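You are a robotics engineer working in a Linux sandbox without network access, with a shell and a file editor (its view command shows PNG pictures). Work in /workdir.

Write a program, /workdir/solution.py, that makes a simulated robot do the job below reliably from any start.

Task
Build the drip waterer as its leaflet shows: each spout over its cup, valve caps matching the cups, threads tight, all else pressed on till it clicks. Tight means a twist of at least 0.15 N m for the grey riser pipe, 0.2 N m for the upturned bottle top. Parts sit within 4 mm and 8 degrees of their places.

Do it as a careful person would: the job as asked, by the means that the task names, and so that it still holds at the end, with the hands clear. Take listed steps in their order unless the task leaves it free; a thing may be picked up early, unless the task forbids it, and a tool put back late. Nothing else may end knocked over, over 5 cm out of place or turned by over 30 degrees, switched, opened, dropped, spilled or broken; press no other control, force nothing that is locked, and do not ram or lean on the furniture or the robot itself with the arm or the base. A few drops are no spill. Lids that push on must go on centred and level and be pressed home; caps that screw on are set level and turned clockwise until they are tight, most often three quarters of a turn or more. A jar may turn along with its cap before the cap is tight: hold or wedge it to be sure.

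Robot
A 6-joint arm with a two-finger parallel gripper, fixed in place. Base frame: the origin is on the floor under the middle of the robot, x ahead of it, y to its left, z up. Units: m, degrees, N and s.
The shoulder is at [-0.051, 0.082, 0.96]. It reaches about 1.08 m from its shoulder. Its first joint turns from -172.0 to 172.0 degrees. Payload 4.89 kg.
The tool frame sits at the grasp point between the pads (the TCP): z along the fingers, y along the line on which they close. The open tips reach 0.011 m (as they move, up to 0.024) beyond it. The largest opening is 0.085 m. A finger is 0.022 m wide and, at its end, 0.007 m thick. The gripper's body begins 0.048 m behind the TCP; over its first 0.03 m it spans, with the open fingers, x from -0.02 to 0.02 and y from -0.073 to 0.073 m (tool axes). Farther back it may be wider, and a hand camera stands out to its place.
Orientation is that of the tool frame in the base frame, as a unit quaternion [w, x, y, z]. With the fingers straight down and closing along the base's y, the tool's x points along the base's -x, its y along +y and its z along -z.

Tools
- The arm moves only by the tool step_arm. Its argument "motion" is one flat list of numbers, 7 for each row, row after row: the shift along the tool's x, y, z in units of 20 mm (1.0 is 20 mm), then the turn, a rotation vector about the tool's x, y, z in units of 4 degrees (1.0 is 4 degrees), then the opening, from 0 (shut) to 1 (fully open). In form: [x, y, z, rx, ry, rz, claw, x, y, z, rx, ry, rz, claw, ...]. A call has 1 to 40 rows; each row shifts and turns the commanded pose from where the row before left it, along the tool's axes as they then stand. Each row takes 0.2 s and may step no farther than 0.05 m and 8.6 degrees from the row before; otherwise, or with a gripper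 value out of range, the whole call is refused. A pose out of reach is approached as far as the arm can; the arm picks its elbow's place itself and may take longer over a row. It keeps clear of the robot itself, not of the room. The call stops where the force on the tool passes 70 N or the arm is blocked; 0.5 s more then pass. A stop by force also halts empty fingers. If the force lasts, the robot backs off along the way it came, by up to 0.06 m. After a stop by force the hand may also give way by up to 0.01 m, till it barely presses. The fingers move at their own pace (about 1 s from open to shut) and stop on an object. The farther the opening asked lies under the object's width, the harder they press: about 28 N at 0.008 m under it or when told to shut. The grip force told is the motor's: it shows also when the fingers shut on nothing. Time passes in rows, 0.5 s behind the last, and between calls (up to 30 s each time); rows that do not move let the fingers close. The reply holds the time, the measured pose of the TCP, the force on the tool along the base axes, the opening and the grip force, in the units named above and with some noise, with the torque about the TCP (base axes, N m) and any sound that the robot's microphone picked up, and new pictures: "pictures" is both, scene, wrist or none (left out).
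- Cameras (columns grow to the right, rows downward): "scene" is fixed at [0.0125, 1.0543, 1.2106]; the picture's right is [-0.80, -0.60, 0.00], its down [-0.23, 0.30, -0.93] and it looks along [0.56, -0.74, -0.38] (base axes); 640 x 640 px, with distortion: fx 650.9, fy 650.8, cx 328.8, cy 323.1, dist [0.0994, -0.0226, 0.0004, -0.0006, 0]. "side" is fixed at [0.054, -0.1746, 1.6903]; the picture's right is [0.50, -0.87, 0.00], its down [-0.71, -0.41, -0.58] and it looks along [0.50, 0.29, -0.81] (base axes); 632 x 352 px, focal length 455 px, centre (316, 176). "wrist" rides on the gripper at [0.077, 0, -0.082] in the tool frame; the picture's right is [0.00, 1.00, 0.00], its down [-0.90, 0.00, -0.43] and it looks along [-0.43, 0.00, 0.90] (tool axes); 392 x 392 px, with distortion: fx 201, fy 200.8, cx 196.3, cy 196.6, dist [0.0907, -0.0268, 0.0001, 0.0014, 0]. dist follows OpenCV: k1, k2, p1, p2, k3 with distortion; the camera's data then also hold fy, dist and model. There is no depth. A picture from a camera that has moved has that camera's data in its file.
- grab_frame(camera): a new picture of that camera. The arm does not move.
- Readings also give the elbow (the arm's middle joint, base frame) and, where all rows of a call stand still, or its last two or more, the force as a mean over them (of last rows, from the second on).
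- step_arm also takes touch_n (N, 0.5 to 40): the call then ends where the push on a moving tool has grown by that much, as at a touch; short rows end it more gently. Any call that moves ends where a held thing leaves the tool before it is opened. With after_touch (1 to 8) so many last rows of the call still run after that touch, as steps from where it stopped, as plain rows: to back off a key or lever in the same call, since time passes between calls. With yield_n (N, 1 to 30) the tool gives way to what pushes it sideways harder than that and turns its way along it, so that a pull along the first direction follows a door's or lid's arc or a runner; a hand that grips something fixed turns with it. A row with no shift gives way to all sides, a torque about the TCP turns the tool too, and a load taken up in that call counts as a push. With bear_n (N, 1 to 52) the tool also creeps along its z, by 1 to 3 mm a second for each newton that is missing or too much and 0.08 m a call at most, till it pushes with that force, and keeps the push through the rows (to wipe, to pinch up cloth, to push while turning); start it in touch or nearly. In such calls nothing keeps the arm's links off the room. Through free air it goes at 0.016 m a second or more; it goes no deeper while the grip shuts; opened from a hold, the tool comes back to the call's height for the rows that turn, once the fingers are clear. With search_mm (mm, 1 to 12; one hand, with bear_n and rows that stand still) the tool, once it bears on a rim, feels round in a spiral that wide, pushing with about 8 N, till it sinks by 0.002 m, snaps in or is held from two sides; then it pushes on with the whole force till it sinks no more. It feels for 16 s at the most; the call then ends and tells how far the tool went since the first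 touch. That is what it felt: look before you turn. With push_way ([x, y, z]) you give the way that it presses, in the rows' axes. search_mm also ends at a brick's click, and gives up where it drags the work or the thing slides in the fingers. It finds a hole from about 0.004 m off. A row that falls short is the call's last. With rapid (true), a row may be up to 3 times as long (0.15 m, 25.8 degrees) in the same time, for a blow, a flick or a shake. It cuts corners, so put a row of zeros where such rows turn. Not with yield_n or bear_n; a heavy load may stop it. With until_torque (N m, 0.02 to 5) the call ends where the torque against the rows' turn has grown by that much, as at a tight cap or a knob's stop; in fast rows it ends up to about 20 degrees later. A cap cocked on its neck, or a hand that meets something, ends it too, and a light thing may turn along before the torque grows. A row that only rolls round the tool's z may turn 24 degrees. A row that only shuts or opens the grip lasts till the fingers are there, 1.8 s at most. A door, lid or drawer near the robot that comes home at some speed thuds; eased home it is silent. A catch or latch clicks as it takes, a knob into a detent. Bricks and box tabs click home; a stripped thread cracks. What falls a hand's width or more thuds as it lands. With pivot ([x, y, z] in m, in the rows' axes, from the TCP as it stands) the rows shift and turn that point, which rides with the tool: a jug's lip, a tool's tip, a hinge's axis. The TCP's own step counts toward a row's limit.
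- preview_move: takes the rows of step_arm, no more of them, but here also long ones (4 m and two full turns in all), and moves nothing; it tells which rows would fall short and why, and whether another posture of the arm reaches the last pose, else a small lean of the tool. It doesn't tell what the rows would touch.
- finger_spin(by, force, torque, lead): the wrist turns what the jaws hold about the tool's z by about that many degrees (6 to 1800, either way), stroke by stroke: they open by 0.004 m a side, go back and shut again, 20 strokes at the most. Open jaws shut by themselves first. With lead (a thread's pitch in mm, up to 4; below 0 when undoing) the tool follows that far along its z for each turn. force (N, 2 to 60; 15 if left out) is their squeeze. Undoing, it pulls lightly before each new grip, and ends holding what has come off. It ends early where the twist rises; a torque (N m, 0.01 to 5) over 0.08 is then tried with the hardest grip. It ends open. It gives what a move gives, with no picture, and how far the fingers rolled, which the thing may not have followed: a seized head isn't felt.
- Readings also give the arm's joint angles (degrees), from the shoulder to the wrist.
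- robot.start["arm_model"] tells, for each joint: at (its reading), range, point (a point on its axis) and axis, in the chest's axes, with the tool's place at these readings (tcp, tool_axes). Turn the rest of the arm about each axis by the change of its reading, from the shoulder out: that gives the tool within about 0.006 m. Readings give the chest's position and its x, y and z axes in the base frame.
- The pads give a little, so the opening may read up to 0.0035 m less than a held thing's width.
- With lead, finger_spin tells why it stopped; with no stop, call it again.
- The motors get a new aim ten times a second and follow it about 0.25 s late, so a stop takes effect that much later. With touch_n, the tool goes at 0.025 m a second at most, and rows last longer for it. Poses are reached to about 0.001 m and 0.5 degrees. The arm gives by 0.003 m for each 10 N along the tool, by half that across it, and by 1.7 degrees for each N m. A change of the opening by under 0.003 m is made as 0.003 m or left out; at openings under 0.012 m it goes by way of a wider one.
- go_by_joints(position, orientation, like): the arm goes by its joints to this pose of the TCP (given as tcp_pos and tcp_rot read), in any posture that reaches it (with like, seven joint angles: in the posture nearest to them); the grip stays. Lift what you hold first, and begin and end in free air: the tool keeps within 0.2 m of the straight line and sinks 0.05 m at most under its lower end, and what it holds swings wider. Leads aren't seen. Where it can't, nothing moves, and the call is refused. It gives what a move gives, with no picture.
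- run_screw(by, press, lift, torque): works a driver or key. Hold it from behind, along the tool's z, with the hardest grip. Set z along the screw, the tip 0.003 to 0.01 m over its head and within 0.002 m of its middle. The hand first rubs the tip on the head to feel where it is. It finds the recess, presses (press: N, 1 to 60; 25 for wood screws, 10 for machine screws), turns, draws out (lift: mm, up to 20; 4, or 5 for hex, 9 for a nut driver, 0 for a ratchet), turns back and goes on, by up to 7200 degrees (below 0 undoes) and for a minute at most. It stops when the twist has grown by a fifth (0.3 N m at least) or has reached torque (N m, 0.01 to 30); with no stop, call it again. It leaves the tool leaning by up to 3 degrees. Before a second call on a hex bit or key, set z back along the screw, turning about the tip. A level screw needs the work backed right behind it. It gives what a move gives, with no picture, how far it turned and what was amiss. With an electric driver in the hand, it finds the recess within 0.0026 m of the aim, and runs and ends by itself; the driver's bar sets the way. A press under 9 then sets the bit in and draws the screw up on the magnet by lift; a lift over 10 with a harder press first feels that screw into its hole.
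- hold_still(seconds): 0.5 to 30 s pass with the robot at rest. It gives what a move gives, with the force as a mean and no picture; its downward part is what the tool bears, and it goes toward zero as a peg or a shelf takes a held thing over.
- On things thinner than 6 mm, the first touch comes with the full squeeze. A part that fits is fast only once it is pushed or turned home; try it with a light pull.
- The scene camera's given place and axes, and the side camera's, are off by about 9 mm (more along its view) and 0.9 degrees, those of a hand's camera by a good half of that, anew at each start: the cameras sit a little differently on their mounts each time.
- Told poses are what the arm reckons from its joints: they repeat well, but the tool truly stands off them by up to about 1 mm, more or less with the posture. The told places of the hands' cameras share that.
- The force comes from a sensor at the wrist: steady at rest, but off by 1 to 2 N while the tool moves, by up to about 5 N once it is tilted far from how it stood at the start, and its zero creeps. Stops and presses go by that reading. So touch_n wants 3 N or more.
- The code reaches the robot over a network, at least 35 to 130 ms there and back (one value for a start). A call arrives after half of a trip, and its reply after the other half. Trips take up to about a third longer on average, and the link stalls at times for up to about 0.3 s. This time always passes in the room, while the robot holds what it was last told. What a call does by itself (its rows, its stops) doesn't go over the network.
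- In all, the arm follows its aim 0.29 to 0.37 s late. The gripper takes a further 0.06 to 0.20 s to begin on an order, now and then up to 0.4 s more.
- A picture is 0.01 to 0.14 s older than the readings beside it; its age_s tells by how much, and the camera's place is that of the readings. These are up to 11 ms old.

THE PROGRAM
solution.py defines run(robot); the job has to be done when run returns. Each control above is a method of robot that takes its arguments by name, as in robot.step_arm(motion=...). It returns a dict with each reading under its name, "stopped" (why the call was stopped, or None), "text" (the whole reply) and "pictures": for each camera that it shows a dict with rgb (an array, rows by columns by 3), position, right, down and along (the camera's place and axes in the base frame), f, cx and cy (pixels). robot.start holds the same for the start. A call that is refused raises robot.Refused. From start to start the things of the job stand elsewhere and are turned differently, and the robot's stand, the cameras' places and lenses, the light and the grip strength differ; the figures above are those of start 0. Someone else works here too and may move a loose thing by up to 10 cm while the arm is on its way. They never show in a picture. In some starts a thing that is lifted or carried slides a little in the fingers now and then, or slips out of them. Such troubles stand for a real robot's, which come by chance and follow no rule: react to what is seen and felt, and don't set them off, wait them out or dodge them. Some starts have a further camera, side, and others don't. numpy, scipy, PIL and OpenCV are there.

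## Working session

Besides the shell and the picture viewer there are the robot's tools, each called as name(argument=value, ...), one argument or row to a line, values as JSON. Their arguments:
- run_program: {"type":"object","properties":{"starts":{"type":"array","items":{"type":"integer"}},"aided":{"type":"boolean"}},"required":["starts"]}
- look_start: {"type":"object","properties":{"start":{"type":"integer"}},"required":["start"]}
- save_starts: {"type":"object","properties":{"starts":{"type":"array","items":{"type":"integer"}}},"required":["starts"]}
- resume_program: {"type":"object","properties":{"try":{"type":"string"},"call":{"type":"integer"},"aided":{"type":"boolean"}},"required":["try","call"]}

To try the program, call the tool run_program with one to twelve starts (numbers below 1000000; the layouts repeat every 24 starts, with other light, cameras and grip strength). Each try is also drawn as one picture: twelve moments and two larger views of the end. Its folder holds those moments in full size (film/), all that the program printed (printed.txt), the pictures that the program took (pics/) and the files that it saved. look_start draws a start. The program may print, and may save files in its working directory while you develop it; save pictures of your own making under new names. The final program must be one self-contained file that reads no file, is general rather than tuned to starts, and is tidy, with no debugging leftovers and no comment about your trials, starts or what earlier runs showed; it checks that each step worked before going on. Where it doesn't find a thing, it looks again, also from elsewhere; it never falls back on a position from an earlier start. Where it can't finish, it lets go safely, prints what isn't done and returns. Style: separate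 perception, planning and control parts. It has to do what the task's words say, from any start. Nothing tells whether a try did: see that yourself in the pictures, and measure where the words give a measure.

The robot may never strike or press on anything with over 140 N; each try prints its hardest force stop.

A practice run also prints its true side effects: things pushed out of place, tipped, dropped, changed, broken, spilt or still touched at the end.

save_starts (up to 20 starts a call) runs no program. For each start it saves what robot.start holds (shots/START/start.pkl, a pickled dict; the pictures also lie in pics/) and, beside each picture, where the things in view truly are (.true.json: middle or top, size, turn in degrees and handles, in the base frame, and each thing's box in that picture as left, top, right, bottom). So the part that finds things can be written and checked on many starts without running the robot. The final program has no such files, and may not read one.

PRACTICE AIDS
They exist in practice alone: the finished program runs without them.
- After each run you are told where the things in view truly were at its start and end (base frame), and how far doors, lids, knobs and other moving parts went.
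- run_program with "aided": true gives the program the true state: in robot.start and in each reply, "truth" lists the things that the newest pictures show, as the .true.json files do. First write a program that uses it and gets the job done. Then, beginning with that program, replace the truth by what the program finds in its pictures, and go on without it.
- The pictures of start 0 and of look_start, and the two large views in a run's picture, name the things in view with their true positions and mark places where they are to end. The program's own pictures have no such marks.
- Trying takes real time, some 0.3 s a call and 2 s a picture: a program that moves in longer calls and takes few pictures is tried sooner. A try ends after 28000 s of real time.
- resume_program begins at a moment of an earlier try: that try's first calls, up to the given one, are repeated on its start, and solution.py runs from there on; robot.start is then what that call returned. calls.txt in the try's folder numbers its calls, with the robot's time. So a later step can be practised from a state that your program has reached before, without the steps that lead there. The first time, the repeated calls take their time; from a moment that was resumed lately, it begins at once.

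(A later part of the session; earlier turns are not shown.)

```bash
cd /workdir; cat src/h_skills.py
```

```text
def probes(capture, reach=(0.006, 0.003)):
    """Offsets across and along the fingers' line whose captures cover an ellipse, the likeliest first."""
    grid = np.array([(i + j % 2 / 2, 0.866 * j) for i in range(-4, 5) for j in range(-3, 4)]) * 1.7 * capture
    spread = np.linalg.norm(grid / reach, axis=1)
    return grid[np.argsort(spread, kind="stable")][:(spread < 1).sum()]


class Hand:
    """Moves through the known scene and handles the parts, with a check on each step."""

    def __init__(self, arm, planner):
        self.arm, self.planner, self.scene = arm, planner, planner.scene
        self.part, self.hold, self.origin, self.width = None, None, None, 0.0

    def move(self, poses, **options):
        """Follows the poses and tells whether it got to their end. A lost part is reckoned to be straight below."""
        finished = self.arm.follow(poses, **options)
        part = self.part
        if part is not None:
            part.pose = self.arm.pose @ self.hold
            if self.arm.opening < 0.5 * self.width or "left the tool" in str(self.arm.reading["stopped"]):
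                part.pose = shift(*(part.centre - apply(self.origin, part.kind.centre))[:2]) @ self.origin
                self.part = None
                raise Trouble("it slipped out of the fingers")
        return finished

    def go(self, end, step=0.02):
        """A short straight move through free air."""
        if not self.move(line(self.arm.aim, end, step) + [end]):
            raise Trouble("the arm was stopped")

    def feel(self, end, force, step=0.0015):
        """A slow straight move; tells whether it ended at a touch."""
        return not self.move(line(self.arm.aim, end, step), touch_n=force)

    def space(self, opening):
        return Space(self.planner.obstacles(self.part), opening, self.part, self.hold)

    def travel(self, end, opening=None):
        """Goes to the pose by a clear way, if there is one."""
        low = self.part is not None and all(thing.pose is not None for thing in self.scene.things)
        floor = self.scene.level + (CARRY_HEIGHT if low else TRAVEL_HEIGHT)
        for path in itertools.islice(self.space(opening or self.arm.opening).routes(self.arm.aim, end, floor), 5):
            if self.arm.reaches(path):
                self.arm.asked = opening or self.arm.asked
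                if not self.move(path + [end]):
                    raise Trouble("the arm was stopped on its way")
                return True
        return False

    def reach_one_of(self, options, pose_of, tries=8):
        """Travels to the first of the options that there is a way to, and gives that option."""
        for option in itertools.islice(options, tries):
            if self.travel(*pose_of(option)):
                return option
        raise Trouble("the arm finds no way there")

    def close_on(self, part, tool, width):
        """Goes in along the fingers and shuts them on the part."""
        self.go(tool @ shift(z=min((inverse(tool) @ self.arm.aim)[2, 3], 0)))
        blocked = self.feel(tool, 8, step=0.005)
        self.width = 0.0 if blocked else self.arm.grip(0)
        if abs(self.width - width) > 0.002 + 0.04 * width:
            part.missed.append(tool)
            raise Trouble("the fingers met something" if blocked else "the fingers did not get hold of it")
        self.part, self.hold, self.origin = part, inverse(tool) @ part.pose, part.pose

    def lift(self):
        """Raises the held part till it is well clear of what it stood on or in."""
        space, poses = self.space(self.width), [raised(self.arm.aim, share * LIFT) for share in (0.5, 0.67, 0.83, 1)]
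        self.go(next((pose for pose in poses if space.hand_gaps(pose).min(initial=1) > 0.012), poses[-1]), step=0.01)

    def release(self, opening=None):
        self.arm.grip(opening or self.width + RELEASE)
        self.part = None

    def back_off(self):
        self.go(self.arm.aim @ shift(z=-BACK_OFF), step=0.012)

    def down(self):
        """The way down in the tool's axes."""
        return [float(v) for v in -self.arm.aim[2, :3]]

    def touch_down(self, tool, joint):
        """Lowers the held part towards that pose till it touches, and gives the height at which it did."""
        self.go(raised(tool, self.arm.aim[2, 3] - tool[2, 3]), step=0.01)
        self.feel(raised(tool, -0.003), joint.force, step=0.001)
        DEBUG("lowered", ((self.arm.pose - tool)[:3, 3] * 1000).round(1), self.arm.reading["ft_force"])
        return self.arm.pose[2, 3] - tool[2, 3]

    def rise(self, height):
        self.go(raised(self.arm.aim, height), step=0.01)

    def lower(self, tool, joint):
        """Lowers the held part onto its seat, trying round about where it meets a rim; tells whether it slid on.

        A touch beside the seat tells how far the part has slid in the fingers. It comes first at a thread, which
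        takes its part in by little, and else only after a miss.
        """
        if joint.fixing != "screw":
            if self.touch_down(tool, joint) < joint.play:
                return True
            self.rise(joint.entry + 0.002)
        sideways = unit(tool[:3, 1] * [1, 1, 0])
        slide = np.clip(self.touch_down(shift(*joint.rim * sideways) @ tool, joint) - joint.entry, -0.003, 0.014)
        if joint.fixing == "screw" or slide > 0.002:
            self.hold, tool = inverse(raised(tool, slide)) @ tool @ self.hold, raised(tool, slide)
        for across, aside in probes(joint.capture):
            self.rise(tool[2, 3] + joint.entry + 0.005 - self.arm.aim[2, 3])
            if self.touch_down(shift(*across * np.cross(sideways, Z) + aside * sideways) @ tool, joint) < joint.play:
                return True
        return False

    def push_home(self):
        """Pushes down ever harder until there is a click; tells whether there was one."""
        for force in (22, 40):
            if not self.arm.clicked:
                self.feel(raised(self.arm.aim, -0.008 - 0.0003 * force), force)
                DEBUG("pushed", force, self.arm.pose[:3, 3].round(4), self.arm.sounds)
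        if not self.arm.clicked:
            self.move([self.arm.aim] * 8, bear_n=52, push_way=self.down())
            DEBUG("borne", self.arm.pose[:3, 3].round(4), self.arm.sounds, self.arm.reading["ft_force"])
            self.move([self.arm.aim] * 5, bear_n=2, push_way=self.down())
        return self.arm.clicked

    def press(self, part):
        """Presses the part home with the shut fingertips; tells whether it clicked."""
        self.arm.grip(0)
        self.arm.sounds.clear()
        _, tool = self.reach_one_of(self.planner.pressings(part), lambda option: [raised(option[1], 0.012)])
        if not self.feel(raised(tool, -0.008), 5):
            raise Trouble("it is not there to be pressed")
        DEBUG("top", ((self.arm.pose - tool)[:3, 3] * 1000).round(1))
        clicked = self.push_home()
        self.go(raised(tool, 0.03), step=0.01)
        return clicked

    def screw(self, part, seat):
        """Turns the part clockwise, stroke by stroke, until it is tight; a cocked thread is undone and begun anew."""
        strokes, opening = self.planner.strokes(part)
        if len(strokes) < 4:
            raise Trouble("there is no room to turn it")
        self.reach_one_of([strokes[0]], lambda tool: [tool @ shift(z=-BACK_OFF), opening])
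        if self.feel(strokes[0], 5, step=0.005):
            raise Trouble("the fingers met something")
        count = int(np.ceil(MOST_TURNING / STROKE_STEP / (len(strokes) - 1)))
        tight = any(self.stroke(part, strokes, opening) for _ in range(count))
        home = part.pose[2, 3] - seat[2, 3] < 0.004
        if tight and not home:
            for _ in range(count // 3):
                self.stroke(part, strokes[::-1], opening, undoing=True)
        self.back_off()
        if not (tight and home):
            raise Trouble("its thread is cocked" if tight else "it does not get tight")

    def stroke(self, part, tools, opening, undoing=False):
        """Grips the part at the first of the poses and turns it through them; tells whether it got tight."""
        def nearest():
            return int(np.argmin([gap(tool, self.arm.aim)[1] for tool in tools]))

        if nearest():
            self.move([*tools[nearest()::-1], tools[0]])
        unloaded = self.arm.reading["torque"][2]
        if abs(self.arm.grip(0) - part.kind.grips[0][1]) > 0.006:
            raise Trouble("the fingers did not get hold of it")
        start, tight = self.arm.pose[2, 3], False
        for limit in [0.6] if undoing else [0.08, 0.1, 0.12, 0.14]:
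            if tight or nearest() > len(tools) - 3:
                break
            ahead = [raised(tool, self.arm.aim[2, 3] - tool[2, 3]) for tool in tools[nearest() + 1:]]
            if not self.move(ahead, bear_n=2 if undoing else 5, push_way=self.down(), until_torque=limit):
                tight = not undoing and self.tighten(part, unloaded, (len(tools) + 1 - nearest()) * STROKE_STEP)
        DEBUG("stroke", nearest(), round((start - self.arm.pose[2, 3]) * 1000, 1), "over seat", round((part.pose - self.scene.goal(part))[2, 3] * 1000 - (start - self.arm.pose[2, 3]) * 1000, 1), unloaded, self.arm.reading["torque"], self.arm.reading["ft_force"])
        part.pose = raised(part.pose, self.arm.pose[2, 3] - start)
        self.arm.grip(opening)
        return tight

    def tighten(self, part, unloaded, room):
        """Turns on in small steps until the twist is well over what the thread needs; tells whether it got there."""
        axis, aim, twists = shift(*part.pose[:3, 3]), self.arm.aim, []
        for angle in range(2, room + 1, 2):
            self.move([axis @ turn(Z, -angle) @ inverse(axis) @ aim] * 2)
            twists.append(self.arm.reading["torque"][2] - unloaded)
            if twists[-1] > part.joint.torque + 0.08 or (len(twists) > 5 and max(twists[-4:]) < 0.085):
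                break
        DEBUG("twists", np.round(twists, 2))
        return max(twists) > part.joint.torque + 0.04


class Scout:
    """Takes the camera to where it sees a thing, and keeps the scene up to date."""

    def __init__(self, hand):
        self.hand, self.arm, self.planner, self.scene = hand, hand.arm, hand.planner, hand.scene
        self.camera = Camera(self.arm.reading["pictures"]["wrist"])

    def look(self):
        return View(self.camera, self.arm.photograph(), self.arm.opening)

    def look_at(self, thing, target, distance, wishes):
        """A view of the target for each wish of (yaw, pitch) that can be met more or less."""
        views = []
        for wish in wishes:
            fresh = (tool for tool in self.planner.viewpoints(thing, target, distance, *wish)
                     if all(gap(tool, view.tool)[1] > 25 for view in views))
            if any(self.hand.travel(tool) for tool in itertools.islice(fresh, 8)):
                views.append(self.look())
        return views

    def look_from(self, tools):
        """Views from poses high over everything."""
        views = []
        for tool in tools:
            path = swing(self.arm.aim, tool)
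            if path is not None and self.arm.reaches(path):
                self.hand.move(path + [tool])
                views.append(self.look())
        return views

    def sweep(self, height, across=(0.5,)):
        """Views of the whole table, in rows along it."""
        (x0, y0), (x1, y1) = self.scene.low, self.scene.high
        views, space = [], self.hand.space(MAX_OPENING)
        for share in across:
            row = np.linspace(y0 + 0.12, y1 - 0.12, int((y1 - y0) / 0.7 / height))
            for y in row if self.arm.aim[1, 3] < row.mean() else row[::-1]:
                tools = (flat(*(1 - pull) * np.array([x0 + share * (x1 - x0), y]), self.scene.level + height + rise)
                         @ FLIP @ turn(Y, -3) for rise in (0, 0.14) for pull in (0, 0.08, 0.16))
                if any(space.gaps(tool).min() > 0.02 and self.hand.travel(tool) for tool in tools):
                    views.append(self.look())
        return views

    def find_table(self):
        self.arm.grip(MAX_OPENING)
        height = max(self.arm.aim[2, 3], SHOULDER[2] + 0.12)
        self.hand.go(raised(self.arm.aim, height - self.arm.aim[2, 3]))
        for bearings in ((60, 30, 0, -30), (-60, -15, 15, 45, 90)):
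            views = self.look_from(flat(*SHOULDER[:2], height, bearing) @ shift(0.46) @ FLIP @ turn(Y, 5)
                                   for bearing in bearings)
            if self.scene.find_table(views, np.arange(0.4, SHOULDER[2], 0.02)):
                return views
        raise Trouble("the table is not to be seen")

    def survey(self):
        """Finds the table and all things on it, and calibrates the camera's mount on the base."""
        scene, base = self.scene, self.scene.base
        views = self.find_table()
        for across in ((0.5,), (0.3, 0.6)):
            views += self.sweep(0.34, across)
            if scene.find_base(views):
                break
        else:
            raise Trouble("the base is not to be seen")
        scene.settle(scene.leaflet, scene.search(scene.leaflet, scene.plan_view(views, 0.006)))
        views += self.look_at(base, base.centre, 0.31, ((-110, 0), (-55, -15), (0, -30), (0, 15), (55, -15), (110, 0)))
        scene.calibrate(views)
        scene.find_things(views)
        for thing in scene.things:
            if thing.quality < thing.kind.sure:
                with contextlib.suppress(Trouble):
                    self.locate(thing)

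    def inspect(self, thing, pose, upset=False):
        """Looks closely at where the thing is thought to be, and gives the best fit thereabouts with its views."""
        centre, distance = apply(pose, thing.kind.centre), max(0.22, 0.1 + thing.kind.radius)
        views = self.look_at(thing, centre, distance, ((-70, -15), (70, -15), (0, 0)))
        row = self.scene.refine(thing, pose, views, upset)
        DEBUG("confirm", thing.name, round(row[0], 2), "moved", (row[1][:3, 3] - pose[:3, 3]).round(4), ERR(thing, row[1]))
        return row

    def search_plans(self, thing, views):
        """Maps to search in: round where the thing last was, then of the whole table, from new views as needed."""
        cell = 0.006 if thing.kind.radius > 0.1 else 0.003
        if thing.pose is not None:
            around = thing.centre
            yield self.scene.plan_view(views, cell, around, 0.15)
            yield self.scene.plan_view(self.look_at(thing, around, 0.36, ((0, 0), (-100, 0), (100, 0))), cell, around, 0.3)
        yield self.scene.plan_view(self.sweep(0.34), cell)
        yield self.scene.plan_view(self.sweep(0.2, (0.25, 0.55, 0.8)), cell)

    def sightings(self, thing):
        """Close looks at the places where the thing may be: first where it was, then wherever the pictures suggest."""
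        scene, views, empty = self.scene, [], []
        if thing.pose is not None:
            row = self.inspect(thing, thing.pose, thing.upset)
            views = row[2]
            yield row
        if scene.is_on_rack(thing):
            before = thing.pose
            with contextlib.suppress(Trouble):
                self.locate(scene.rack)
            if apart(SPOUT, before, thing.pose) > 0.002:
                yield self.inspect(thing, thing.pose, thing.upset)
        for plan in self.search_plans(thing, views):
            for _ in range(2):
                quality, pose, _ = scene.search(thing, plan, empty, upset=True)
                DEBUG("searched for", thing.name, round(quality, 2), None if pose is None else pose[:3, 2:].T.round(3).tolist())
                if quality < 0.2:
                    break
                row = self.inspect(thing, pose, upset=True)
                yield row
                nearby = scene.plan_view(row[2], plan.cell, apply(pose, thing.kind.centre), thing.kind.radius + 0.04)
                yield scene.search(thing, nearby, upset=True)
                empty.append(thing.kind.solids.moved(pose).grown(0.01))

    def locate(self, thing):
        """Finds the thing; where no sighting is sure, the best one has to do."""
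        rows = []
        for row in self.sightings(thing):
            if self.scene.settle(thing, row, thing.kind.sure):
                return
            rows.append(row)
        if not rows or not self.scene.settle(thing, max(rows, key=first), 0.3):
            thing.pose = None
            raise Trouble("it is not to be found")

    def still_there(self, thing, view):
        """The thing's pose as this view has it, or None if it is no longer where it was."""
        pose = self.scene.checked(thing, view)
        DEBUG("check", thing.name, None if pose is None else ((pose - thing.pose)[:3, 3] * 1000).round(1), ERR(thing, pose))
        return pose

    def sees_in_place(self, part):
        """Whether the part shows at its place, from here or else from close by. A cup's handle needs the latter."""
        if not part.name.endswith("cup") and self.still_there(part, self.look()) is not None:
            return True
        return self.confirms(part, self.inspect(part, part.pose))

    def confirms(self, part, row):
        return row[0] > 0.25 and self.scene.is_seated(part, row[1])

    def review(self):
        """Looks the waterer over, and unmarks the parts that show to be out of their places."""
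        scene, base = self.scene, self.scene.base
        views = self.look_at(base, base.centre + 0.05 * Z, 0.32, ((-90, -15), (0, -15), (90, -15)))
        scene.settle(base, scene.refine(base, base.pose, views))
        covered = [part.beneath for part in scene.parts if part.fixed]
        for part in scene.parts:
            near = scene.views_of(part, part.pose, views) if part.fixed and part.name not in covered else []
            if near and not self.confirms(part, scene.try_pose(part, part.pose, near)):
                DEBUG("doubt", part.name, round(scene.try_pose(part, part.pose, near)[0], 2))
                part.fixed = self.confirms(part, self.inspect(part, part.pose))
```

```bash
cd /workdir; cat src/f_plan.py
```

```text
# ======================================================================================
# Planning
# ======================================================================================

HOVER, BACK_OFF, LIFT, RELEASE = 0.04, 0.06, 0.03, 0.010
CARRY_HEIGHT, TRAVEL_HEIGHT = 0.018, 0.13
STROKE_STEP, MOST_TURNING = 8, 2200
YAWS = (0, 180, 90, -90, 45, -45, 135, -135)


def cheapest(options, *stages):
    """Yields (cost, option) by rising cost. Each stage adds to the cost, and is reckoned only when needed."""
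    heap = sorted((cost, index, 0, option) for index, (cost, option) in enumerate(options))
    while heap:
        cost, index, stage, option = heapq.heappop(heap)
        if stage == len(stages):
            yield cost, option
        elif (cost := cost + stages[stage](option)) < np.inf:
            heapq.heappush(heap, (cost, index, stage + 1, option))


def line(a, b, step=0.025):
    distance, angle = gap(a, b)
    count = int(max(distance / step, angle / 7)) + 1
    return [blend(a, b, (i + 1) / count) for i in range(count)]


def swing(a, b, step=0.032):
    """A path round the robot's first joint that turns the tool as evenly moving joints would."""
    qa, qb = joints_for(a), joints_for(b)
    if qa is None or qb is None:
        return None
    start, end = (np.array([heading(p), np.hypot(*p[:2]), p[2]]) for p in (a[:3, 3] - SHOULDER, b[:3, 3] - SHOULDER))

    def poses(count):
        path = []
        for share in np.arange(1, count + 1) / count:
            bearing, radius, z = start + share * (end - start)
            pose = arm_frames(qa + share * (qb - qa))[-1]
            pose[:3, 3] = SHOULDER + apply(turn(Z, bearing), [radius, 0, z])
            path.append(pose)
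        return path

    rough = [a, *poses(8)]
    largest = np.max([gap(p, q) for p, q in zip(rough, rough[1:])], axis=0)
    return poses(int(8 * max(largest / [step, 230 * step])) + 1)


class Space:
    """Tells how far the robot, with what it carries, keeps from the obstacles."""

    def __init__(self, obstacles, opening, part=None, hold=None):
        self.obstacles, self.spheres, self.loaded = obstacles, hand_spheres(round(opening * 1000)), part is not None
        if self.loaded:
            self.spheres = np.r_[self.spheres, np.c_[apply(hold, part.kind.spheres[:, :3]), part.kind.spheres[:, 3]]]

    def hand_gaps(self, tool):
        near = self.obstacles.near(apply(tool, -0.05 * Z), 0.22)
        return (near.distances(apply(tool, self.spheres[:, :3])) - self.spheres[:, 3]).min(axis=1)

    def gaps(self, tool):
        """The gaps to the obstacles near the hand and the arm's least gap; negative if out of reach."""
        q = joints_for(tool)
        if q is None:
            return np.array([-1.0])
        arm = arm_spheres(q)
        return np.r_[self.hand_gaps(tool), (self.obstacles.distance(arm[:, :3]) - arm[:, 3]).min() - 0.005]

    def crowding(self, *tools):
        """A cost that grows as the gaps shrink, and is infinite where the robot does not fit."""
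        cost = 0.0
        for tool in tools:
            gaps = self.gaps(tool)
            if gaps.min() < 0.0015:
                return np.inf
            cost += (np.maximum(1 - gaps / 0.014, 0) ** 2).sum()
        return cost

    def is_clear(self, path, margin):
        return path is not None and all(self.gaps(tool).min() > margin for tool in path)

    def margin(self, tool):
        """The gap that a way from or to that pose has to keep."""
        return min(0.012, self.gaps(tool).min() - 0.002)

    def bridge(self, start, across, end):
        """The path from start to end by way of the poses across, or None if it is not clear."""
        up, down, margins = line(start, across[0]), line(across[-1], end), (self.margin(start), self.margin(end))
        legs = (across, max(min(margins), 0.004)), (up, margins[0]), (down, margins[1])
        return [*up, *across, across[-1], *down] if all(self.is_clear(*leg) for leg in legs) else None

    def sagged(self, start, across, end, floor):
        """The poses across, let down as near to the floor and the obstacles as a gentle slope allows."""
        drops = []
        for tool in across:
            drop, most = 0.0, bottom(self.spheres, tool) - floor
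            while drop < most and (room := self.hand_gaps(raised(tool, -drop)).min(initial=1) - CARRY_HEIGHT) > 0.002:
                drop += room
            drops.append(min(drop, most))
        for i, pose in ((0, start), (-1, end)):
            drops[i] = min(drops[i], across[i][2, 3] - pose[2, 3])
        index = np.arange(len(across))
        drops = (drops + 0.014 * np.maximum(np.abs(index - index[:, None]) - 1, 0)).min(axis=1)
        return [raised(tool, -drop) for tool, drop in zip(across, drops)]

    def routes(self, start, end, floor):
        """Clear paths that rise, swing above the floor and come down again, the lowest first. A load keeps low."""
        if self.gaps(end).min() < 0:
            return
        if gap(start, end)[0] < 0.05 and self.is_clear(swing(start, end), min(self.margin(start), self.margin(end))):
            yield swing(start, end)
        detours = itertools.product((0, 0.03, 0.06, 0.1, 0.15, 0.21, 0.27, 0.33), (0, 0.06, 0.14, 0.25))
        for rise, pull in sorted(detours, key=lambda detour: detour[0] + detour[1] * (1 + self.loaded)):
            vias = []
            for pose in (start, end):
                out = (pose[:3, 3] - SHOULDER) * [1, 1, 0]
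                inward = -unit(out) * np.clip(np.linalg.norm(out) - 0.5, -pull / 2, pull)
                vias.append(shift(*inward + max(floor + rise - bottom(self.spheres, pose), 0) * Z) @ pose)
            across = swing(*vias, 0.016 if self.loaded else 0.032)
            if across and (path := self.bridge(start, across := [vias[0], *across], end)):
                yield self.loaded and self.bridge(start, self.sagged(start, across, end, floor), end) or path


class Grasp:
    """A way to hold a part: the tool's pose in the part's frame, and the openings of the fingers.

    bite: the most by which the pads reach past the part's axis, which keeps them off the table where it lies.
    """

    def __init__(self, height, width, depth, play, bearing, lean, bite=np.inf):
        self.key, self.bearing, self.lean = (height, depth, play, lean, bite), bearing, lean
        self.width, self.opening = width, min(width + 2 * play, MAX_OPENING)
        corner = depth * abs(np.sin(np.radians(lean))) + 0.011 * abs(np.cos(np.radians(lean)))
        self.tool = (flat(0, 0, height, bearing) @ shift(np.sign(lean) * max(corner - bite, 0)) @ FLIP @ turn(Y, lean)
                     @ shift(z=depth - tip_reach(width)))

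    def fits(self, kind):
        """Whether nothing but the pads comes near the part itself."""
        return all(Space(kind.solids, opening).hand_gaps(self.tool).min() > 0.0014
                   for opening in (self.width + 0.008, self.opening))


def is_handy(part, pose):
    """Whether the part, taken at that pose, is held exactly enough to go straight to its place."""
    return pose[2, 2] > 0.98 or part.kind in (PIPE, BOTTLE, STRAINER)


def posture_cost(tool):
    """Upright hands with the wrist in mid range are the most exact."""
    q = joints_for(tool)
    return (angle_between(tool[:3, 2], -Z) / 45) ** 2 + 0.3 * (q[5] / 170) ** 2 + max(25 - q[2], 0) / 20


def holding_cost(tool):
    """A part sits best between fingers that close along a level line."""
    return posture_cost(tool) + 3 * abs(tool[2, 1])


class Planner:
    """Chooses viewpoints, grasps and places in the scene as it is known."""

    def __init__(self, scene, ignored=None):
        self.scene, self.ignored = scene, ignored

    def obstacles(self, *without):
        return Solids.join([self.scene.room, self.scene.solids(self.ignored, *without)])

    def viewpoints(self, thing, target, distance, yaw, pitch):
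        """Tool poses from which the camera sees the target, those nearest to the wish first."""
        space, screen = Space(self.obstacles(), MAX_OPENING), self.obstacles(thing)
        sight = apply(turn(Y, -12), Z)
        wishes = itertools.product(range(-180, 180, 20), range(-45, 31, 15), (0, 0.04, 0.1))
        for turned, pitched, farther in sorted(wishes, key=lambda w: abs(w[0]) + abs(w[1] - pitch) * 1.5 + 400 * w[2]):
            facing = turn(Z, heading(target - SHOULDER) + yaw + turned) @ FLIP @ turn(Y, pitched)
            tool = shift(*target - apply(facing, CAMERA_MOUNT[:3, 3] + (distance + farther) * sight)) @ facing
            eye = apply(tool, CAMERA_MOUNT[:3, 3])
            if space.gaps(tool).min() > 0.02 and not screen.hide(target[None] + 0.03 * unit(eye - target), eye)[0]:
                yield tool

    def grasps(self, part, pose):
        """The grasps of the part at that pose that the arm can reach from above, with their costs."""
        sides, bites = range(0, 360, 15), [np.inf]
        leans = (0, 12, 24, 36, 50) if pose[2, 2] > 0 else (180, 145, 130)
        if abs(pose[2, 2]) < 0.9:
            sides = heading(pose[2, :3]) + np.array([0, -8, 8, -16, 16, -24, 24])
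            leans = (20, 35, 45, 55, 70, 90, 110, 125, 145, 160)
            bites += [0.007, 0.0045] * (part.kind.grips[0][1] < 0.023)
        for (rank, grip), (scant, bite), side, lean, sign, play in itertools.product(
                enumerate(part.kind.grips), enumerate(bites), sides, leans, (1, -1), (0.008, 0.004)):
            grasp = Grasp(*grip, play, side + 90 * (1 - sign), sign * lean, bite)
            tool = pose @ grasp.tool
            if tool[2, 2] < -0.5 and (lean or sign > 0) and joints_for(tool) is not None:
                misses = sum(np.less(gap(tool, missed), (0.005, 10)).all() for missed in part.missed)
                yield 0.2 * rank + 0.4 * scant + 0.8 * (play < 0.008) + 2 * misses + holding_cost(tool), grasp

    def settings(self, part, goal, hold, opening):
        """The tool poses that set the held part at its goal, with their costs, the best first."""
        obstacles = self.obstacles(part)
        hand, loaded = Space(obstacles, opening), Space(obstacles, opening, part, hold)
        tools = [goal @ turn(Z, spin) @ inverse(hold) for spin in (range(0, 360, 15) if part.kind.symmetric else [0])]
        return cheapest(((holding_cost(tool), tool) for tool in tools
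                         if tool[2, 2] < -0.4 and joints_for(tool) is not None),
                        lambda tool: hand.crowding(tool, tool @ shift(z=-BACK_OFF)) + loaded.crowding(raised(tool, HOVER)))

    def picks(self, part, pose, *stages):
        """The grasps that can take the part from that pose, the best first; the stages add further costs."""
        obstacles = self.obstacles(part)

        def approach(grasp):
            return Space(obstacles, grasp.opening).crowding(pose @ grasp.tool, pose @ grasp.tool @ shift(z=-BACK_OFF))

        def lift(grasp):
            if not grasp.fits(part.kind):
                return np.inf
            return Space(obstacles, grasp.width).crowding(pose @ grasp.tool, raised(pose @ grasp.tool, LIFT))

        return cheapest(self.grasps(part, pose), *stages[:-1], approach, lift, *stages[-1:])

    def transfers(self, part, pose, goal):
        """The grasps that can take the part from the pose to the goal, the best first."""
        costs = {}

        def least(grasp):
            return (grasp.lean / 45) ** 2 if goal[2, 2] > 0.9 else 0.0

        def setting(grasp):
            key = grasp.key if part.kind.symmetric else (grasp.key, grasp.bearing)
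            if key not in costs:
                costs[key] = next(self.settings(part, goal, inverse(grasp.tool), grasp.width + RELEASE), [np.inf])[0]
            return costs[key] - least(grasp)

        return self.picks(part, pose, lambda grasp: least(grasp) if least(grasp) < 2.2 else np.inf, setting)

    def transfer_cost(self, part, pose, goal):
        return next(self.transfers(part, pose, goal), [np.inf])[0]

    def effort(self, part, without=None):
        """The cost of moving the part to its goal or else to a stopover, if need be without some other part."""
        planner = Planner(self.scene, without)
        straight = planner.transfer_cost(part, part.pose, self.scene.goal(part)) if is_handy(part, part.pose) else np.inf
        return straight if straight < 5 else min(5 + next(planner.picks(part, part.pose), [10])[0], straight)

    def in_the_way(self, part):
        """The loose parts that should be moved first: those that could roll away, then one that crowds the hand."""
        places = [part.centre, self.scene.goal(part)[:3, 3]]
        near = [other for other in self.scene.parts if other.pose is not None and other is not part
                and not other.fixed and other.kind is not SPOUT and other.solids.distance(places).min() < 0.12]
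        yield from [other for other in near
                    if self.scene.is_perched(other) and other.solids.distance([part.centre])[0] < 0.06]
        if near and (effort := self.effort(part)) > 4:
            eased, other = min(((self.effort(part, other), other) for other in near), key=first)
            if eased < effort - 2:
                yield other

    def free_spots(self, part):
        """Points of the table that are far from other things and easy to reach, the best first."""
        scene = self.scene
        points = PlanView([], scene.low + 0.07, scene.high - 0.07, 0.02).grid.reshape(-1, 3) + scene.level * Z
        room = np.minimum(scene.solids(part).distance(points + 0.01 * Z), 0.13)
        costs = -room + 0.25 * np.abs(np.linalg.norm((points - SHOULDER)[:, :2], axis=1) - 0.6)
        costs += 0.03 * np.linalg.norm(points - scene.base.centre, axis=1)
        spots = []
        for index in np.argsort(costs):
            if room[index] > part.kind.radius + 0.012 and all(np.linalg.norm(points[index] - spot) > 0.08 for spot in spots):
                spots.append(points[index])
        return spots[:4]

    def resting_places(self, part):
        """Poses in which the part can be left on free spots of the table, last of them tilted as it now is."""
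        kind = part.kind
        rests = [rest for rest, _, _ in kind.rests if rest[2, 3] < 0.005 or rest[2, 2] < 0.9]
        if abs(part.pose[2, 2]) < 0.9:
            centred = shift(*-part.centre[:2], -bottom(kind.spheres, part.pose)) @ part.pose
            rests.append(turn(Z, -heading(centred[:3, 2])) @ centred)
        for spot, rest in itertools.product(self.free_spots(part), rests):
            for yaw in [0] if kind.symmetric and rest[2, 2] > 0.9 else YAWS:
                yield flat(*spot, heading(spot - SHOULDER) + yaw) @ rest

    def stopovers(self, part):
        """Poses, with their joints, at which a part that can't go straight to its goal can be taken anew.

        A spout can only stand on its stem, though turned any way. Failing all else, the part is laid down elsewhere.
        """
        goal = self.scene.goal(part)
        places = [(goal @ turn(Z, yaw), part.joint._replace(force=4)) for yaw in YAWS if part.kind is SPOUT]
        places += [(pose, ON_TABLE) for pose in self.resting_places(part)]
        handy = [place for place in places if is_handy(part, place[0])][:16]
        others = [place for place in places if not is_handy(part, place[0])][:32]
        for index, (pose, joint) in enumerate(handy + others) if next(self.picks(part, part.pose), None) else ():
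            if self.transfer_cost(part, part.pose, pose) < np.inf:
                if index >= len(handy) or self.transfer_cost(part, pose, goal) < np.inf:
                    yield pose, joint

    def spout_rank(self, spout, goal):
        """How early a loose spout should go: first one on the base, then the easy ones, last those fallen or lost."""
        if spout.pose is None or spout.failures > 2:
            return 40 + spout.failures
        if self.scene.base.solids.distance([spout.centre * [1, 1, 0] + self.scene.level * Z])[0] < 0.01:
            return np.linalg.norm(spout.pose[:3, 3] - goal[:3, 3]) - 1
        return min(self.transfer_cost(spout, spout.pose, goal), 20) if is_handy(spout, spout.pose) else 30

    def pressings(self, part):
        """Tool poses with the shut fingertips on the top of the part, the best first."""
        space = Space(self.obstacles(part), 0)
        tools = [part.pose @ Grasp(part.kind.top, 0, 0, 0, bearing, lean).tool
                 for bearing in range(0, 360, 15) for lean in (0, -10, 10)]
        return cheapest(((posture_cost(tool) + 20 * (1 + tool[2, 2]), tool) for tool in tools if joints_for(tool) is not None),
                        lambda tool: space.crowding(tool, raised(tool, 0.02)))

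    def strokes(self, part):
        """The longest run of tool poses that turns the part clockwise about its own axis, and their opening."""
        width = part.kind.grips[0][1]
        best, opening = [], width + 0.018
        space = Space(self.obstacles(part), opening)
        upright = shift(*part.pose[:3, 3])
        for lean in (0, 15, -15, 30, -30, 45, -45):
            tools = [upright @ Grasp(part.kind.top - 0.025, width, 0.012, 0, -bearing, lean).tool
                     for bearing in range(0, 360, STROKE_STEP)]
            rolls = [joints_for(tool)[5] if space.gaps(tool).min() > 0.006 else None for tool in tools]
            run = []
            for i in list(range(len(tools))) * 2:
                joined = rolls[i] is not None and rolls[i - 1] is not None and abs(rolls[i] - rolls[i - 1]) < 90
                run = run + [tools[i]] if joined else []
                best = max(best, run[:38], key=len)
            if len(best) * STROKE_STEP >= 100 - abs(lean):
                break
        return best, opening
```

```bash
cd /workdir; cat src/b_models.py src/g_control.py; cat dev/q13.py; cat dev/hooks.py
```

```text
# ======================================================================================
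# Models of the parts. Each stands on its origin with z up, as it does in the finished waterer.
# ======================================================================================

class Kind:
    """The model of a thing.

    rests: the ways it may rest, as (pose on a level face, [(colour, height) to look for], step of yaws to try);
    those without colours are only reckoned with once it has fallen.
    grips: where the fingers may take it, as (height on its axis, width there, how far the tips go past it).
    symmetric: turning it about its own z changes nothing.
    sure: the quality of a fit from which on it is no chance likeness.
    """

    def __init__(self, shapes, rests=(), grips=(), symmetric=True, sure=0.4):
        self.shapes, self.grips, self.symmetric, self.sure = shapes, grips, symmetric, sure
        self.solids = Solids.join(shape.solids for shape in shapes)
        self.spheres = self.solids.spheres() if grips else None
        ends = np.concatenate([apply(pose, [half, -half]) for pose, half in zip(self.solids.poses, self.solids.halves)])
        self.centre = (ends.min(axis=0) + ends.max(axis=0)) / 2
        self.radius = np.linalg.norm(ends - self.centre, axis=1).max()
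        self.top = ends[:, 2].max()
        self.width = np.ptp(ends, axis=0)[:2].min()
        self.colours = {shape.colour: Solids.join(s.solids for s in shapes if s.colour == shape.colour)
                        for shape in shapes}
        self.rests = [(shift(*-apply(pose, self.centre)[:2]) @ pose, *search) for pose, *search in rests]


def resting(tilt, height, axis=Y):
    return shift(z=height) @ turn(axis, tilt)


def arc(centre, radii, angles):
    """Points of an ellipse in the x-z plane."""
    angles = np.radians(angles)
    return np.c_[centre[0] + radii[0] * np.cos(angles), 0 * angles, centre[1] + radii[1] * np.sin(angles)]


UPRIGHT = np.eye(4)
COLOUR_ORDER = ("red", "yellow", "blue", "white")
STATIONS = (-0.095, -0.020, 0.055, 0.130)
CUP_ROW, SPOUT_ROW, VALVE_ROW = -0.0417, 0.018, 0.056
STUD_X, DRAIN_X = -0.165, 0.178
SLATE_TOP, SHOULDER_TOP, PIPE_LENGTH, BOTTLE_LENGTH = 0.018, 0.044, 0.110, 0.125
RACK_TOP, PEG_LENGTH, RACK_PEGS = 0.012, 0.012, (-0.09, -0.03, 0.03, 0.09)


def fitting(x, y, body, stem, top):
    profile = [(body, SLATE_TOP), (body, SHOULDER_TOP), (stem, SHOULDER_TOP), (stem, top)]
    return Lathe("brass", profile, (x, y), trust=0.3)


BASE = Kind([Slab("slate", (-0.2, 0.2), (-0.0785, 0.0785), (0, 0.017), trust=0.15),
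             Slab("tray", (-0.1317, 0.1667), (-0.0757, -0.0077), (0.017, 0.026),
                  [(x, CUP_ROW, 0.0214) for x in STATIONS]),
             Tube("copper", [(STUD_X, VALVE_ROW, 0.03), (DRAIN_X, VALVE_ROW, 0.03)], 0.006, trust=0.1),
             *(fitting(x, SPOUT_ROW, 0.0085, 0.003, 0.058) for x in STATIONS),
             *(fitting(x, VALVE_ROW, 0.010, 0.0026, 0.055) for x in STATIONS),
             fitting(STUD_X, VALVE_ROW, 0.016, 0.0073, 0.055), fitting(DRAIN_X, VALVE_ROW, 0.010, 0.005, 0.055)],
            [(UPRIGHT, [("tray", 0.025), ("slate", 0.016)], 4)], symmetric=False)
RACK = Kind([Slab("wood", (-0.040, 0.110), (-0.125, 0.125), (0, RACK_TOP)),
             *(Lathe("wood", [(0.003, RACK_TOP), (0.003, RACK_TOP + PEG_LENGTH)], (0, y), trust=0)
               for y in RACK_PEGS)],
            [(UPRIGHT, [("wood", 0.011)], 6)], symmetric=False)
RACK_TURNED = flat(2 * RACK.centre[0], 0, 0, 180)
BLOCK = Kind([Slab("wood", (-0.030, 0.030), (-0.04, 0.04), (0, 0.030), [(0, 0, 0.0066)]),
              Slab("wood", (-0.115, -0.030), (-0.04, 0.04), (0, 0.012)),
              Lathe("wood", [(0.0106, 0.012), (0.0106, 0.0305)], (-0.078, 0))],
             [(UPRIGHT, [("wood", 0.011)], 6)], symmetric=False)
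LEAFLET = Kind([Slab("paper", (0.002, 0.299), (-0.21, 0.21), (-0.004, 0), lean=60),
                *(Slab("paper", (x, 0.205), (-0.21, 0.21), (0, 1.6 * x), trust=0) for x in (0.004, 0.04, 0.08, 0.12))],
               [(UPRIGHT, [("paper", 0.002)], 6)], symmetric=False)


def pegs_of(rack):
    return [rack @ shift(0, y, RACK_TOP) for y in RACK_PEGS]


def cup(colour):
    body = [(0.0200, 0), (0.0234, 0.012), (0.0266, 0.024), (0.0270, 0.036), (0.0258, 0.0525)]
    return Kind([Lathe(colour, body), Lathe("plant", [(0.021, 0.0526), (0.020, 0.066), (0.010, 0.074)], trust=0),
                 Tube(colour, arc((0.028, 0.034), (0.014, 0.0125), np.linspace(-85, 85, 6)), 0.003)],
                [(UPRIGHT, [(colour, 0.02), ("plant", 0.062)], 360),
                 *((resting(90, 0.027) @ turn(Z, roll), [], 0) for roll in (58, -58, 140, -140))],
                [(0.033, 0.054, 0.009), (0.004, 0.050, 0.009)], symmetric=False)


def cap(colour, radius, height):
    return Kind([Lathe(colour, [(radius, 0), (radius, height)])],
                [(UPRIGHT, [(colour, 0.012)], 360), (resting(90, radius), [], 0)],
                [(0.012, 2 * radius, 0.0085), *((level, 2 * radius, 0.004) for level in (0.012, 0.0065, 0.0145))],
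                sure=0.55)


SPOUT = Kind([Lathe("black", [(0.0088, 0), (0.0088, 0.026)]),
              Tube("copper", [(0, 0, 0.026), *arc((0.030, 0.075), (0.030, 0.030), np.linspace(180, 0, 9))], 0.005),
              Lathe("black", [(0.004, 0.060), (0.0058, 0.066), (0.0058, 0.075)], (0.060, 0), trust=0.5)],
             [(resting(side, 0.008, X), [], 0) for side in (92, -92)],
             [(0.037, 0.010, 0.006), (0.05, 0.010, 0.012), (0.068, 0.010, 0.018), (0.016, 0.0176, 0.005)], symmetric=False)
PIPE = Kind([Lathe("grey", [(0.016, 0), (0.016, 0.030), (0.012, 0.030), (0.012, 0.0933), (0.014, 0.0933),
                            (0.014, 0.0974), (0.0106, 0.0974), (0.0106, PIPE_LENGTH)])],
            [(UPRIGHT, [("grey", 0.015), ("grey", 0.085)], 360), (resting(92.7, 0.0175), [("grey", 0.016)], 10)],
            [(height, 0.024, depth) for height in (0.074, 0.056) for depth in (0.013, 0.008, 0.004)])
STRAINER = Kind([Lathe("steel", [(0.005, 0), (0.005, 0.025)], trust=0.5),
                 Lathe("orange", [(0.0075, 0.025), (0.0083, 0.027), (0.0083, 0.0365), (0.0075, 0.0392), (0.006, 0.041)])],
                [(UPRIGHT, [("orange", 0.033)], 360), (resting(83, 0.005), [("orange", 0.008)], 15)],
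                [(0.034, 0.0166, depth) for depth in (0.007, 0.002)])
BOTTLE = Kind([Lathe("green", [(0.015, 0), (0.015, 0.022), (0.0205, 0.034), (0.0255, 0.046), (0.0285, 0.058),
                               (0.0285, BOTTLE_LENGTH)])],
              [(resting(0, 0.012), [("green", 0.06), ("green", 0.12)], 360),
               (resting(90, 0.0285), [("green", 0.028)], 10)],
              [(height, 0.057, depth) for height in (0.085, 0.105, 0.070) for depth in (0.016, 0.008)])
LID = Kind([Lathe("green", [(0.025, 0), (0.025, 0.0055), (0.030, 0.0055), (0.030, 0.0105), (0.009, 0.014),
                            (0.009, 0.030)])],
           [(UPRIGHT, [("green", 0.009)], 360)], [(0.024, 0.018, depth) for depth in (0.008, 0.004)])


# How a part joins the waterer. entry: the height over its seat at which it can first touch anything;
# play: the most by which it stands over its seat once it has slid on; capture: how far off it still slides on;
# rim: how far off it rests squarely on the rim; force: the push that slides it on; torque: a thread's least twist.
Joint = namedtuple("Joint", "fixing entry play capture rim force torque", defaults=[0.0])
ON_TABLE = Joint("rest", 0.006, 0.02, 0.002, 0.0, 4)


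def leaflet_steps():
    """The parts in the leaflet's order, as (name, kind, place in the frame of the base, joint, part beneath)."""
    riser = flat(STUD_X, VALVE_ROW, SHOULDER_TOP)
    bottle = riser @ shift(z=0.098)
    in_well, on_stem = Joint("rest", 0.008, 0.003, 0.0015, 0.008, 8), Joint("press", 0.013, 0.0075, 0.0015, 0.006, 10)
    in_socket = Joint("push", 0.014, 0.008, 0.0012, 0.006, 10)
    stations = list(zip(COLOUR_ORDER, STATIONS))
    return [*((f"{colour} cup", cup(colour), flat(x, CUP_ROW, SLATE_TOP, -60), in_well) for colour, x in stations),
            *((f"{colour} valve cap", cap(colour, 0.0111, 0.021), flat(x, VALVE_ROW, SHOULDER_TOP), on_stem)
              for colour, x in stations),
            *((f"{colour} cup's spout", SPOUT, flat(x, SPOUT_ROW, SHOULDER_TOP, -90), in_socket)
              for colour, x in stations),
            ("drain cap", cap("black", 0.010, 0.020), flat(DRAIN_X, VALVE_ROW, SHOULDER_TOP), on_stem),
            ("riser pipe", PIPE, riser, Joint("screw", 0.011, 0.0092, 0.001, 0.0125, 6, 0.15)),
            ("strainer", STRAINER, riser @ shift(z=0.085), Joint("rest", 0.025, 0.005, 0.0015, 0.009, 6), "riser pipe"),
            ("bottle top", BOTTLE, bottle, Joint("screw", 0.0285, 0.0111, 0.001, 0.0125, 6, 0.2), "strainer"),
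            ("lid", LID, bottle @ shift(z=0.118), Joint("press", 0.007, 0.004, 0.0015, 0.006, 8), "bottle top")]


# ======================================================================================
# Control
# ======================================================================================

LONGEST_ROW = (0.048, 8.4)


class Trouble(Exception):
    """A step did not work as planned; the job looks again and tries anew."""


class Arm:
    """The robot's controls in terms of poses. It tracks the commanded pose, to which rows are relative."""

    def __init__(self, robot):
        self.robot, self.reading = robot, robot.start
        self.offsets = []
        self.note_offset(robot.start["pictures"]["wrist"])
        self.aim, self.asked, self.sounds = self.pose, MAX_OPENING, []

    def note_offset(self, picture):
        """The told place of the camera gives the tool's place more finely than its own reading."""
        tool = told_pose(picture) @ inverse(CAMERA_MOUNT)
        self.offsets.append(tool[:3, 3] - self.reading["tcp_pos"])

    @property
    def pose(self):
        w, x, y, z = self.reading["tcp_rot"]
        pose = shift(*(self.reading["tcp_pos"] + np.median(self.offsets, axis=0)))
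        pose[:3, :3] = Rotation.from_quat([x, y, z, w]).as_matrix()
        return pose

    @property
    def opening(self):
        return float(np.clip(self.reading["opening"], 0, MAX_OPENING))

    @property
    def clicked(self):
        """Whether a click was heard since the sounds were cleared, and nothing came off after it."""
        return [sound for sound in self.sounds if sound in ("snap", "pop")][-1:] == ["snap"]

    def rows(self, poses):
        steps = [inverse(a) @ b for a, b in zip([self.aim, *poses], poses)]
        return [float(v) for step in steps
                for v in (*step[:3, 3] / 0.02, *rotation_vector(step) / 4, self.asked / MAX_OPENING)]

    def send(self, poses, **options):
        """One call of at most 40 rows; tells whether it ran to its end."""
        try:
            self.reading = self.robot.step_arm(motion=self.rows(poses), **options)
        except self.robot.Refused as refusal:
            raise Trouble(f"the move was refused ({refusal})") from refusal
        text = self.reading["text"]
        self.sounds += [sound for line in text.splitlines() if line.startswith("heard")
                        for sound in ("snap", "pop", "thud", "crack") if sound in line]
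        finished = not self.reading["stopped"] and "out of reach" not in text
        if not finished or "bear_n" in options:
            self.aim = self.pose
        else:
            self.aim = poses[-1] if options else blend(poses[-1], self.pose, 0.25)
        return finished

    def follow(self, poses, **options):
        poses = [pose for a, b in zip([self.aim, *poses], poses)
                 for pose in (line(a, b) if np.greater(gap(a, b), LONGEST_ROW).any() else [b])]
        return all(self.send(poses[i:i + 40], **options) for i in range(0, len(poses), 40))

    def reaches(self, poses):
        """Asks the robot whether it can follow the poses without meeting itself."""
        sparse = poses[::-max(2, -(-len(poses) // 40))][::-1]
        try:
            return "fall short" not in self.robot.preview_move(motion=self.rows(sparse))["text"]
        except self.robot.Refused:
            return True

    def grip(self, opening):
        self.asked = float(np.clip(opening, 0, MAX_OPENING))
        self.send([self.aim])
        return self.opening

    def photograph(self):
        picture = self.robot.grab_frame(camera="wrist")["pictures"]["wrist"]
        self.note_offset(picture)
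        return picture
exec(open('/workdir/dev/m.py').read())
SC=pickle.load(open('dev/scenes.pkl','rb'))
def scene(s):
    sc=Scene(); sc.level,sc.low,sc.high,ps=SC[s]
    for t,p in zip(sc.things,ps): t.pose=p
    return sc
for s in ([int(a) for a in sys.argv[1:]] or sorted(SC)) if __name__=='__main__' else ():
    sc=scene(s); pl=Planner(sc); out=[]; t0=time.time()
    for p in sc.parts:
        if p.kind is SPOUT:
            loose=[o for o in sc.parts if o.kind is SPOUT and not o.fixed]; p.trade_with(min(loose,key=lambda o:pl.spout_rank(o,sc.goal(p))))
        r=next(pl.transfers(p,p.pose,sc.goal(p)),None)
        if r:
            c,g=r; hold=inverse(g.tool); tool=next(pl.settings(p,sc.goal(p),hold,g.width+RELEASE))[1]
            path=next(Space(pl.obstacles(p),g.width,p,hold).routes(raised(p.pose@g.tool,LIFT),raised(tool,p.joint.entry+0.014),sc.level+CARRY_HEIGHT),None)
            if c>2.5 or not path: out.append('%s %.1f l%d%s%s'%(p.name[:1]+p.name[-1:],c,g.lean,' b%d h%d'%(g.bearing,g.key[0]*1000) if p.kind is SPOUT else '','' if path else ' NOPATH'))
        else:
            t1=time.time(); r=next(pl.stopovers(p),None); out.append(p.name+(' NONE' if r is None else ' via t%d'%(angle_between(r[0][:3,2],Z)))+' %ds'%(time.time()-t1))
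        p.pose=sc.goal(p); p.fixed=True
        if p.joint.torque and (n:=8*len(pl.strokes(p)[0]))<200: out.append('arc %d'%n)
        if p.joint.fixing=='press' and not next(pl.pressings(p),None): out.append('NOPRESS '+p.name)
    print(s%24,s,'base',sc.base.pose[:2,3].round(2),round(heading(sc.base.pose[:3,0])),'x1 %.3f'%sc.high[0],', '.join(out),round(time.time()-t0),flush=True)


# ---- development hooks
import pickle, time, traceback
np.set_printoptions(precision=4, suppress=True, linewidth=250, legacy='1.25')
LOG, TRUTH, STATE, MAXPICS = [], [], {}, 420
OUT = open('debug.txt', 'w', buffering=1); say = print
def print(*a): say(*a, file=OUT)
def DEBUG(*a): print('  %.0fs #%d' % (STATE['job'].arm.reading['time_s'], STATE['calls']), *a)
def SNAP(scout):
    if STATE['aided']: scout.look()
def true_centre(thing, pose):
    n = thing.name
    key = {'riser pipe': 'pipe', 'drain cap': 'drain', 'bottle top': 'bottle'}.get(n, n)
    if n.endswith('cup'): key = n.split()[0] + ' succ'
    if n.endswith('spout'): key = 'spout'
    c = [t for t in TRUTH if key in t['name']]
    mine = apply(pose, {'succ': [0.009, 0, 0.037], 'spout': [0.0285, 0, 0.055], 'base': [0, 0, 0.029]}.get(key.split()[-1], thing.kind.centre))
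    return (min(c, key=lambda t: np.linalg.norm(t['centre'] - mine)) if c else None), mine
def ERR(thing, pose):
    if pose is None: return 'NONE'
    t, mine = true_centre(thing, pose)
    if t is None: return ''
    yaw = '' if thing.kind.symmetric else ' yaw %.1f' % wrap(heading(pose[:3, 0]) - t['yaw'] + 90 * (thing.kind is SPOUT))
    return 'ERR %s tilt %.0f/%d%s' % (((mine - t['centre']) * 1000).round(1), angle_between(pose[:3, 2], Z), t['tilt'], yaw)
class Spy:
    def __init__(s, robot): s.r, s.start, s.Refused = robot, robot.start, robot.Refused
    def __getattr__(s, name):
        def call(**k):
            r = getattr(s.r, name)(**k); STATE['calls'] += 1
            if name == 'grab_frame':
                TRUTH[:] = r.get('truth') or []; j = STATE['job']
                if len(LOG) > MAXPICS: raise KeyboardInterrupt
                import sys
                f = sys._getframe(); names = []
                while f: names.append(f.f_code.co_name); f = f.f_back
                LOG.append(dict(call=STATE['calls'], by=names[3:7], picture=r['pictures']['wrist'], opening=j.arm.opening, truth=list(TRUTH), poses=[t.pose for t in j.scene.things],
                                correction=j.scout.camera.correction, hold=j.hand.hold, held=j.hand.part and j.hand.part.name, table=(j.scene.level, j.scene.low, j.scene.high)))
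            elif name == 'preview_move':
                if 'short' in r['text']: DEBUG('PREVIEW', r['text'][:200])
            else:
                extra = [l for l in r['text'].splitlines() if l.split(':')[0] not in ('time_s', 'tcp_pos', 'tcp_rot', 'ft_force', 'torque', 'opening', 'finger_force', 'joint angles', 'elbow', 'chest position', 'chest axes', 'mean force') and not l.startswith('joints allow') and 'changed by as much' not in l]
                if extra: DEBUG('TEXT', ' | '.join(extra)[:300])
            return r
        return call
def run(robot):
    t0 = time.time(); STATE.update(calls=0, aided='truth' in robot.start)
    job = STATE['job'] = Job(Spy(robot))
    try: job.run()
    except BaseException: print(traceback.format_exc())
    pickle.dump(LOG, open('log.pkl', 'wb'))
    for f in (print, say): f('END', [p.name for p in job.scene.parts if not p.fixed], 'robot %.0fs real %.0fs cpu %.0fs pics %d' % (job.arm.reading['time_s'], time.time() - t0, time.process_time(), len(LOG)))
```

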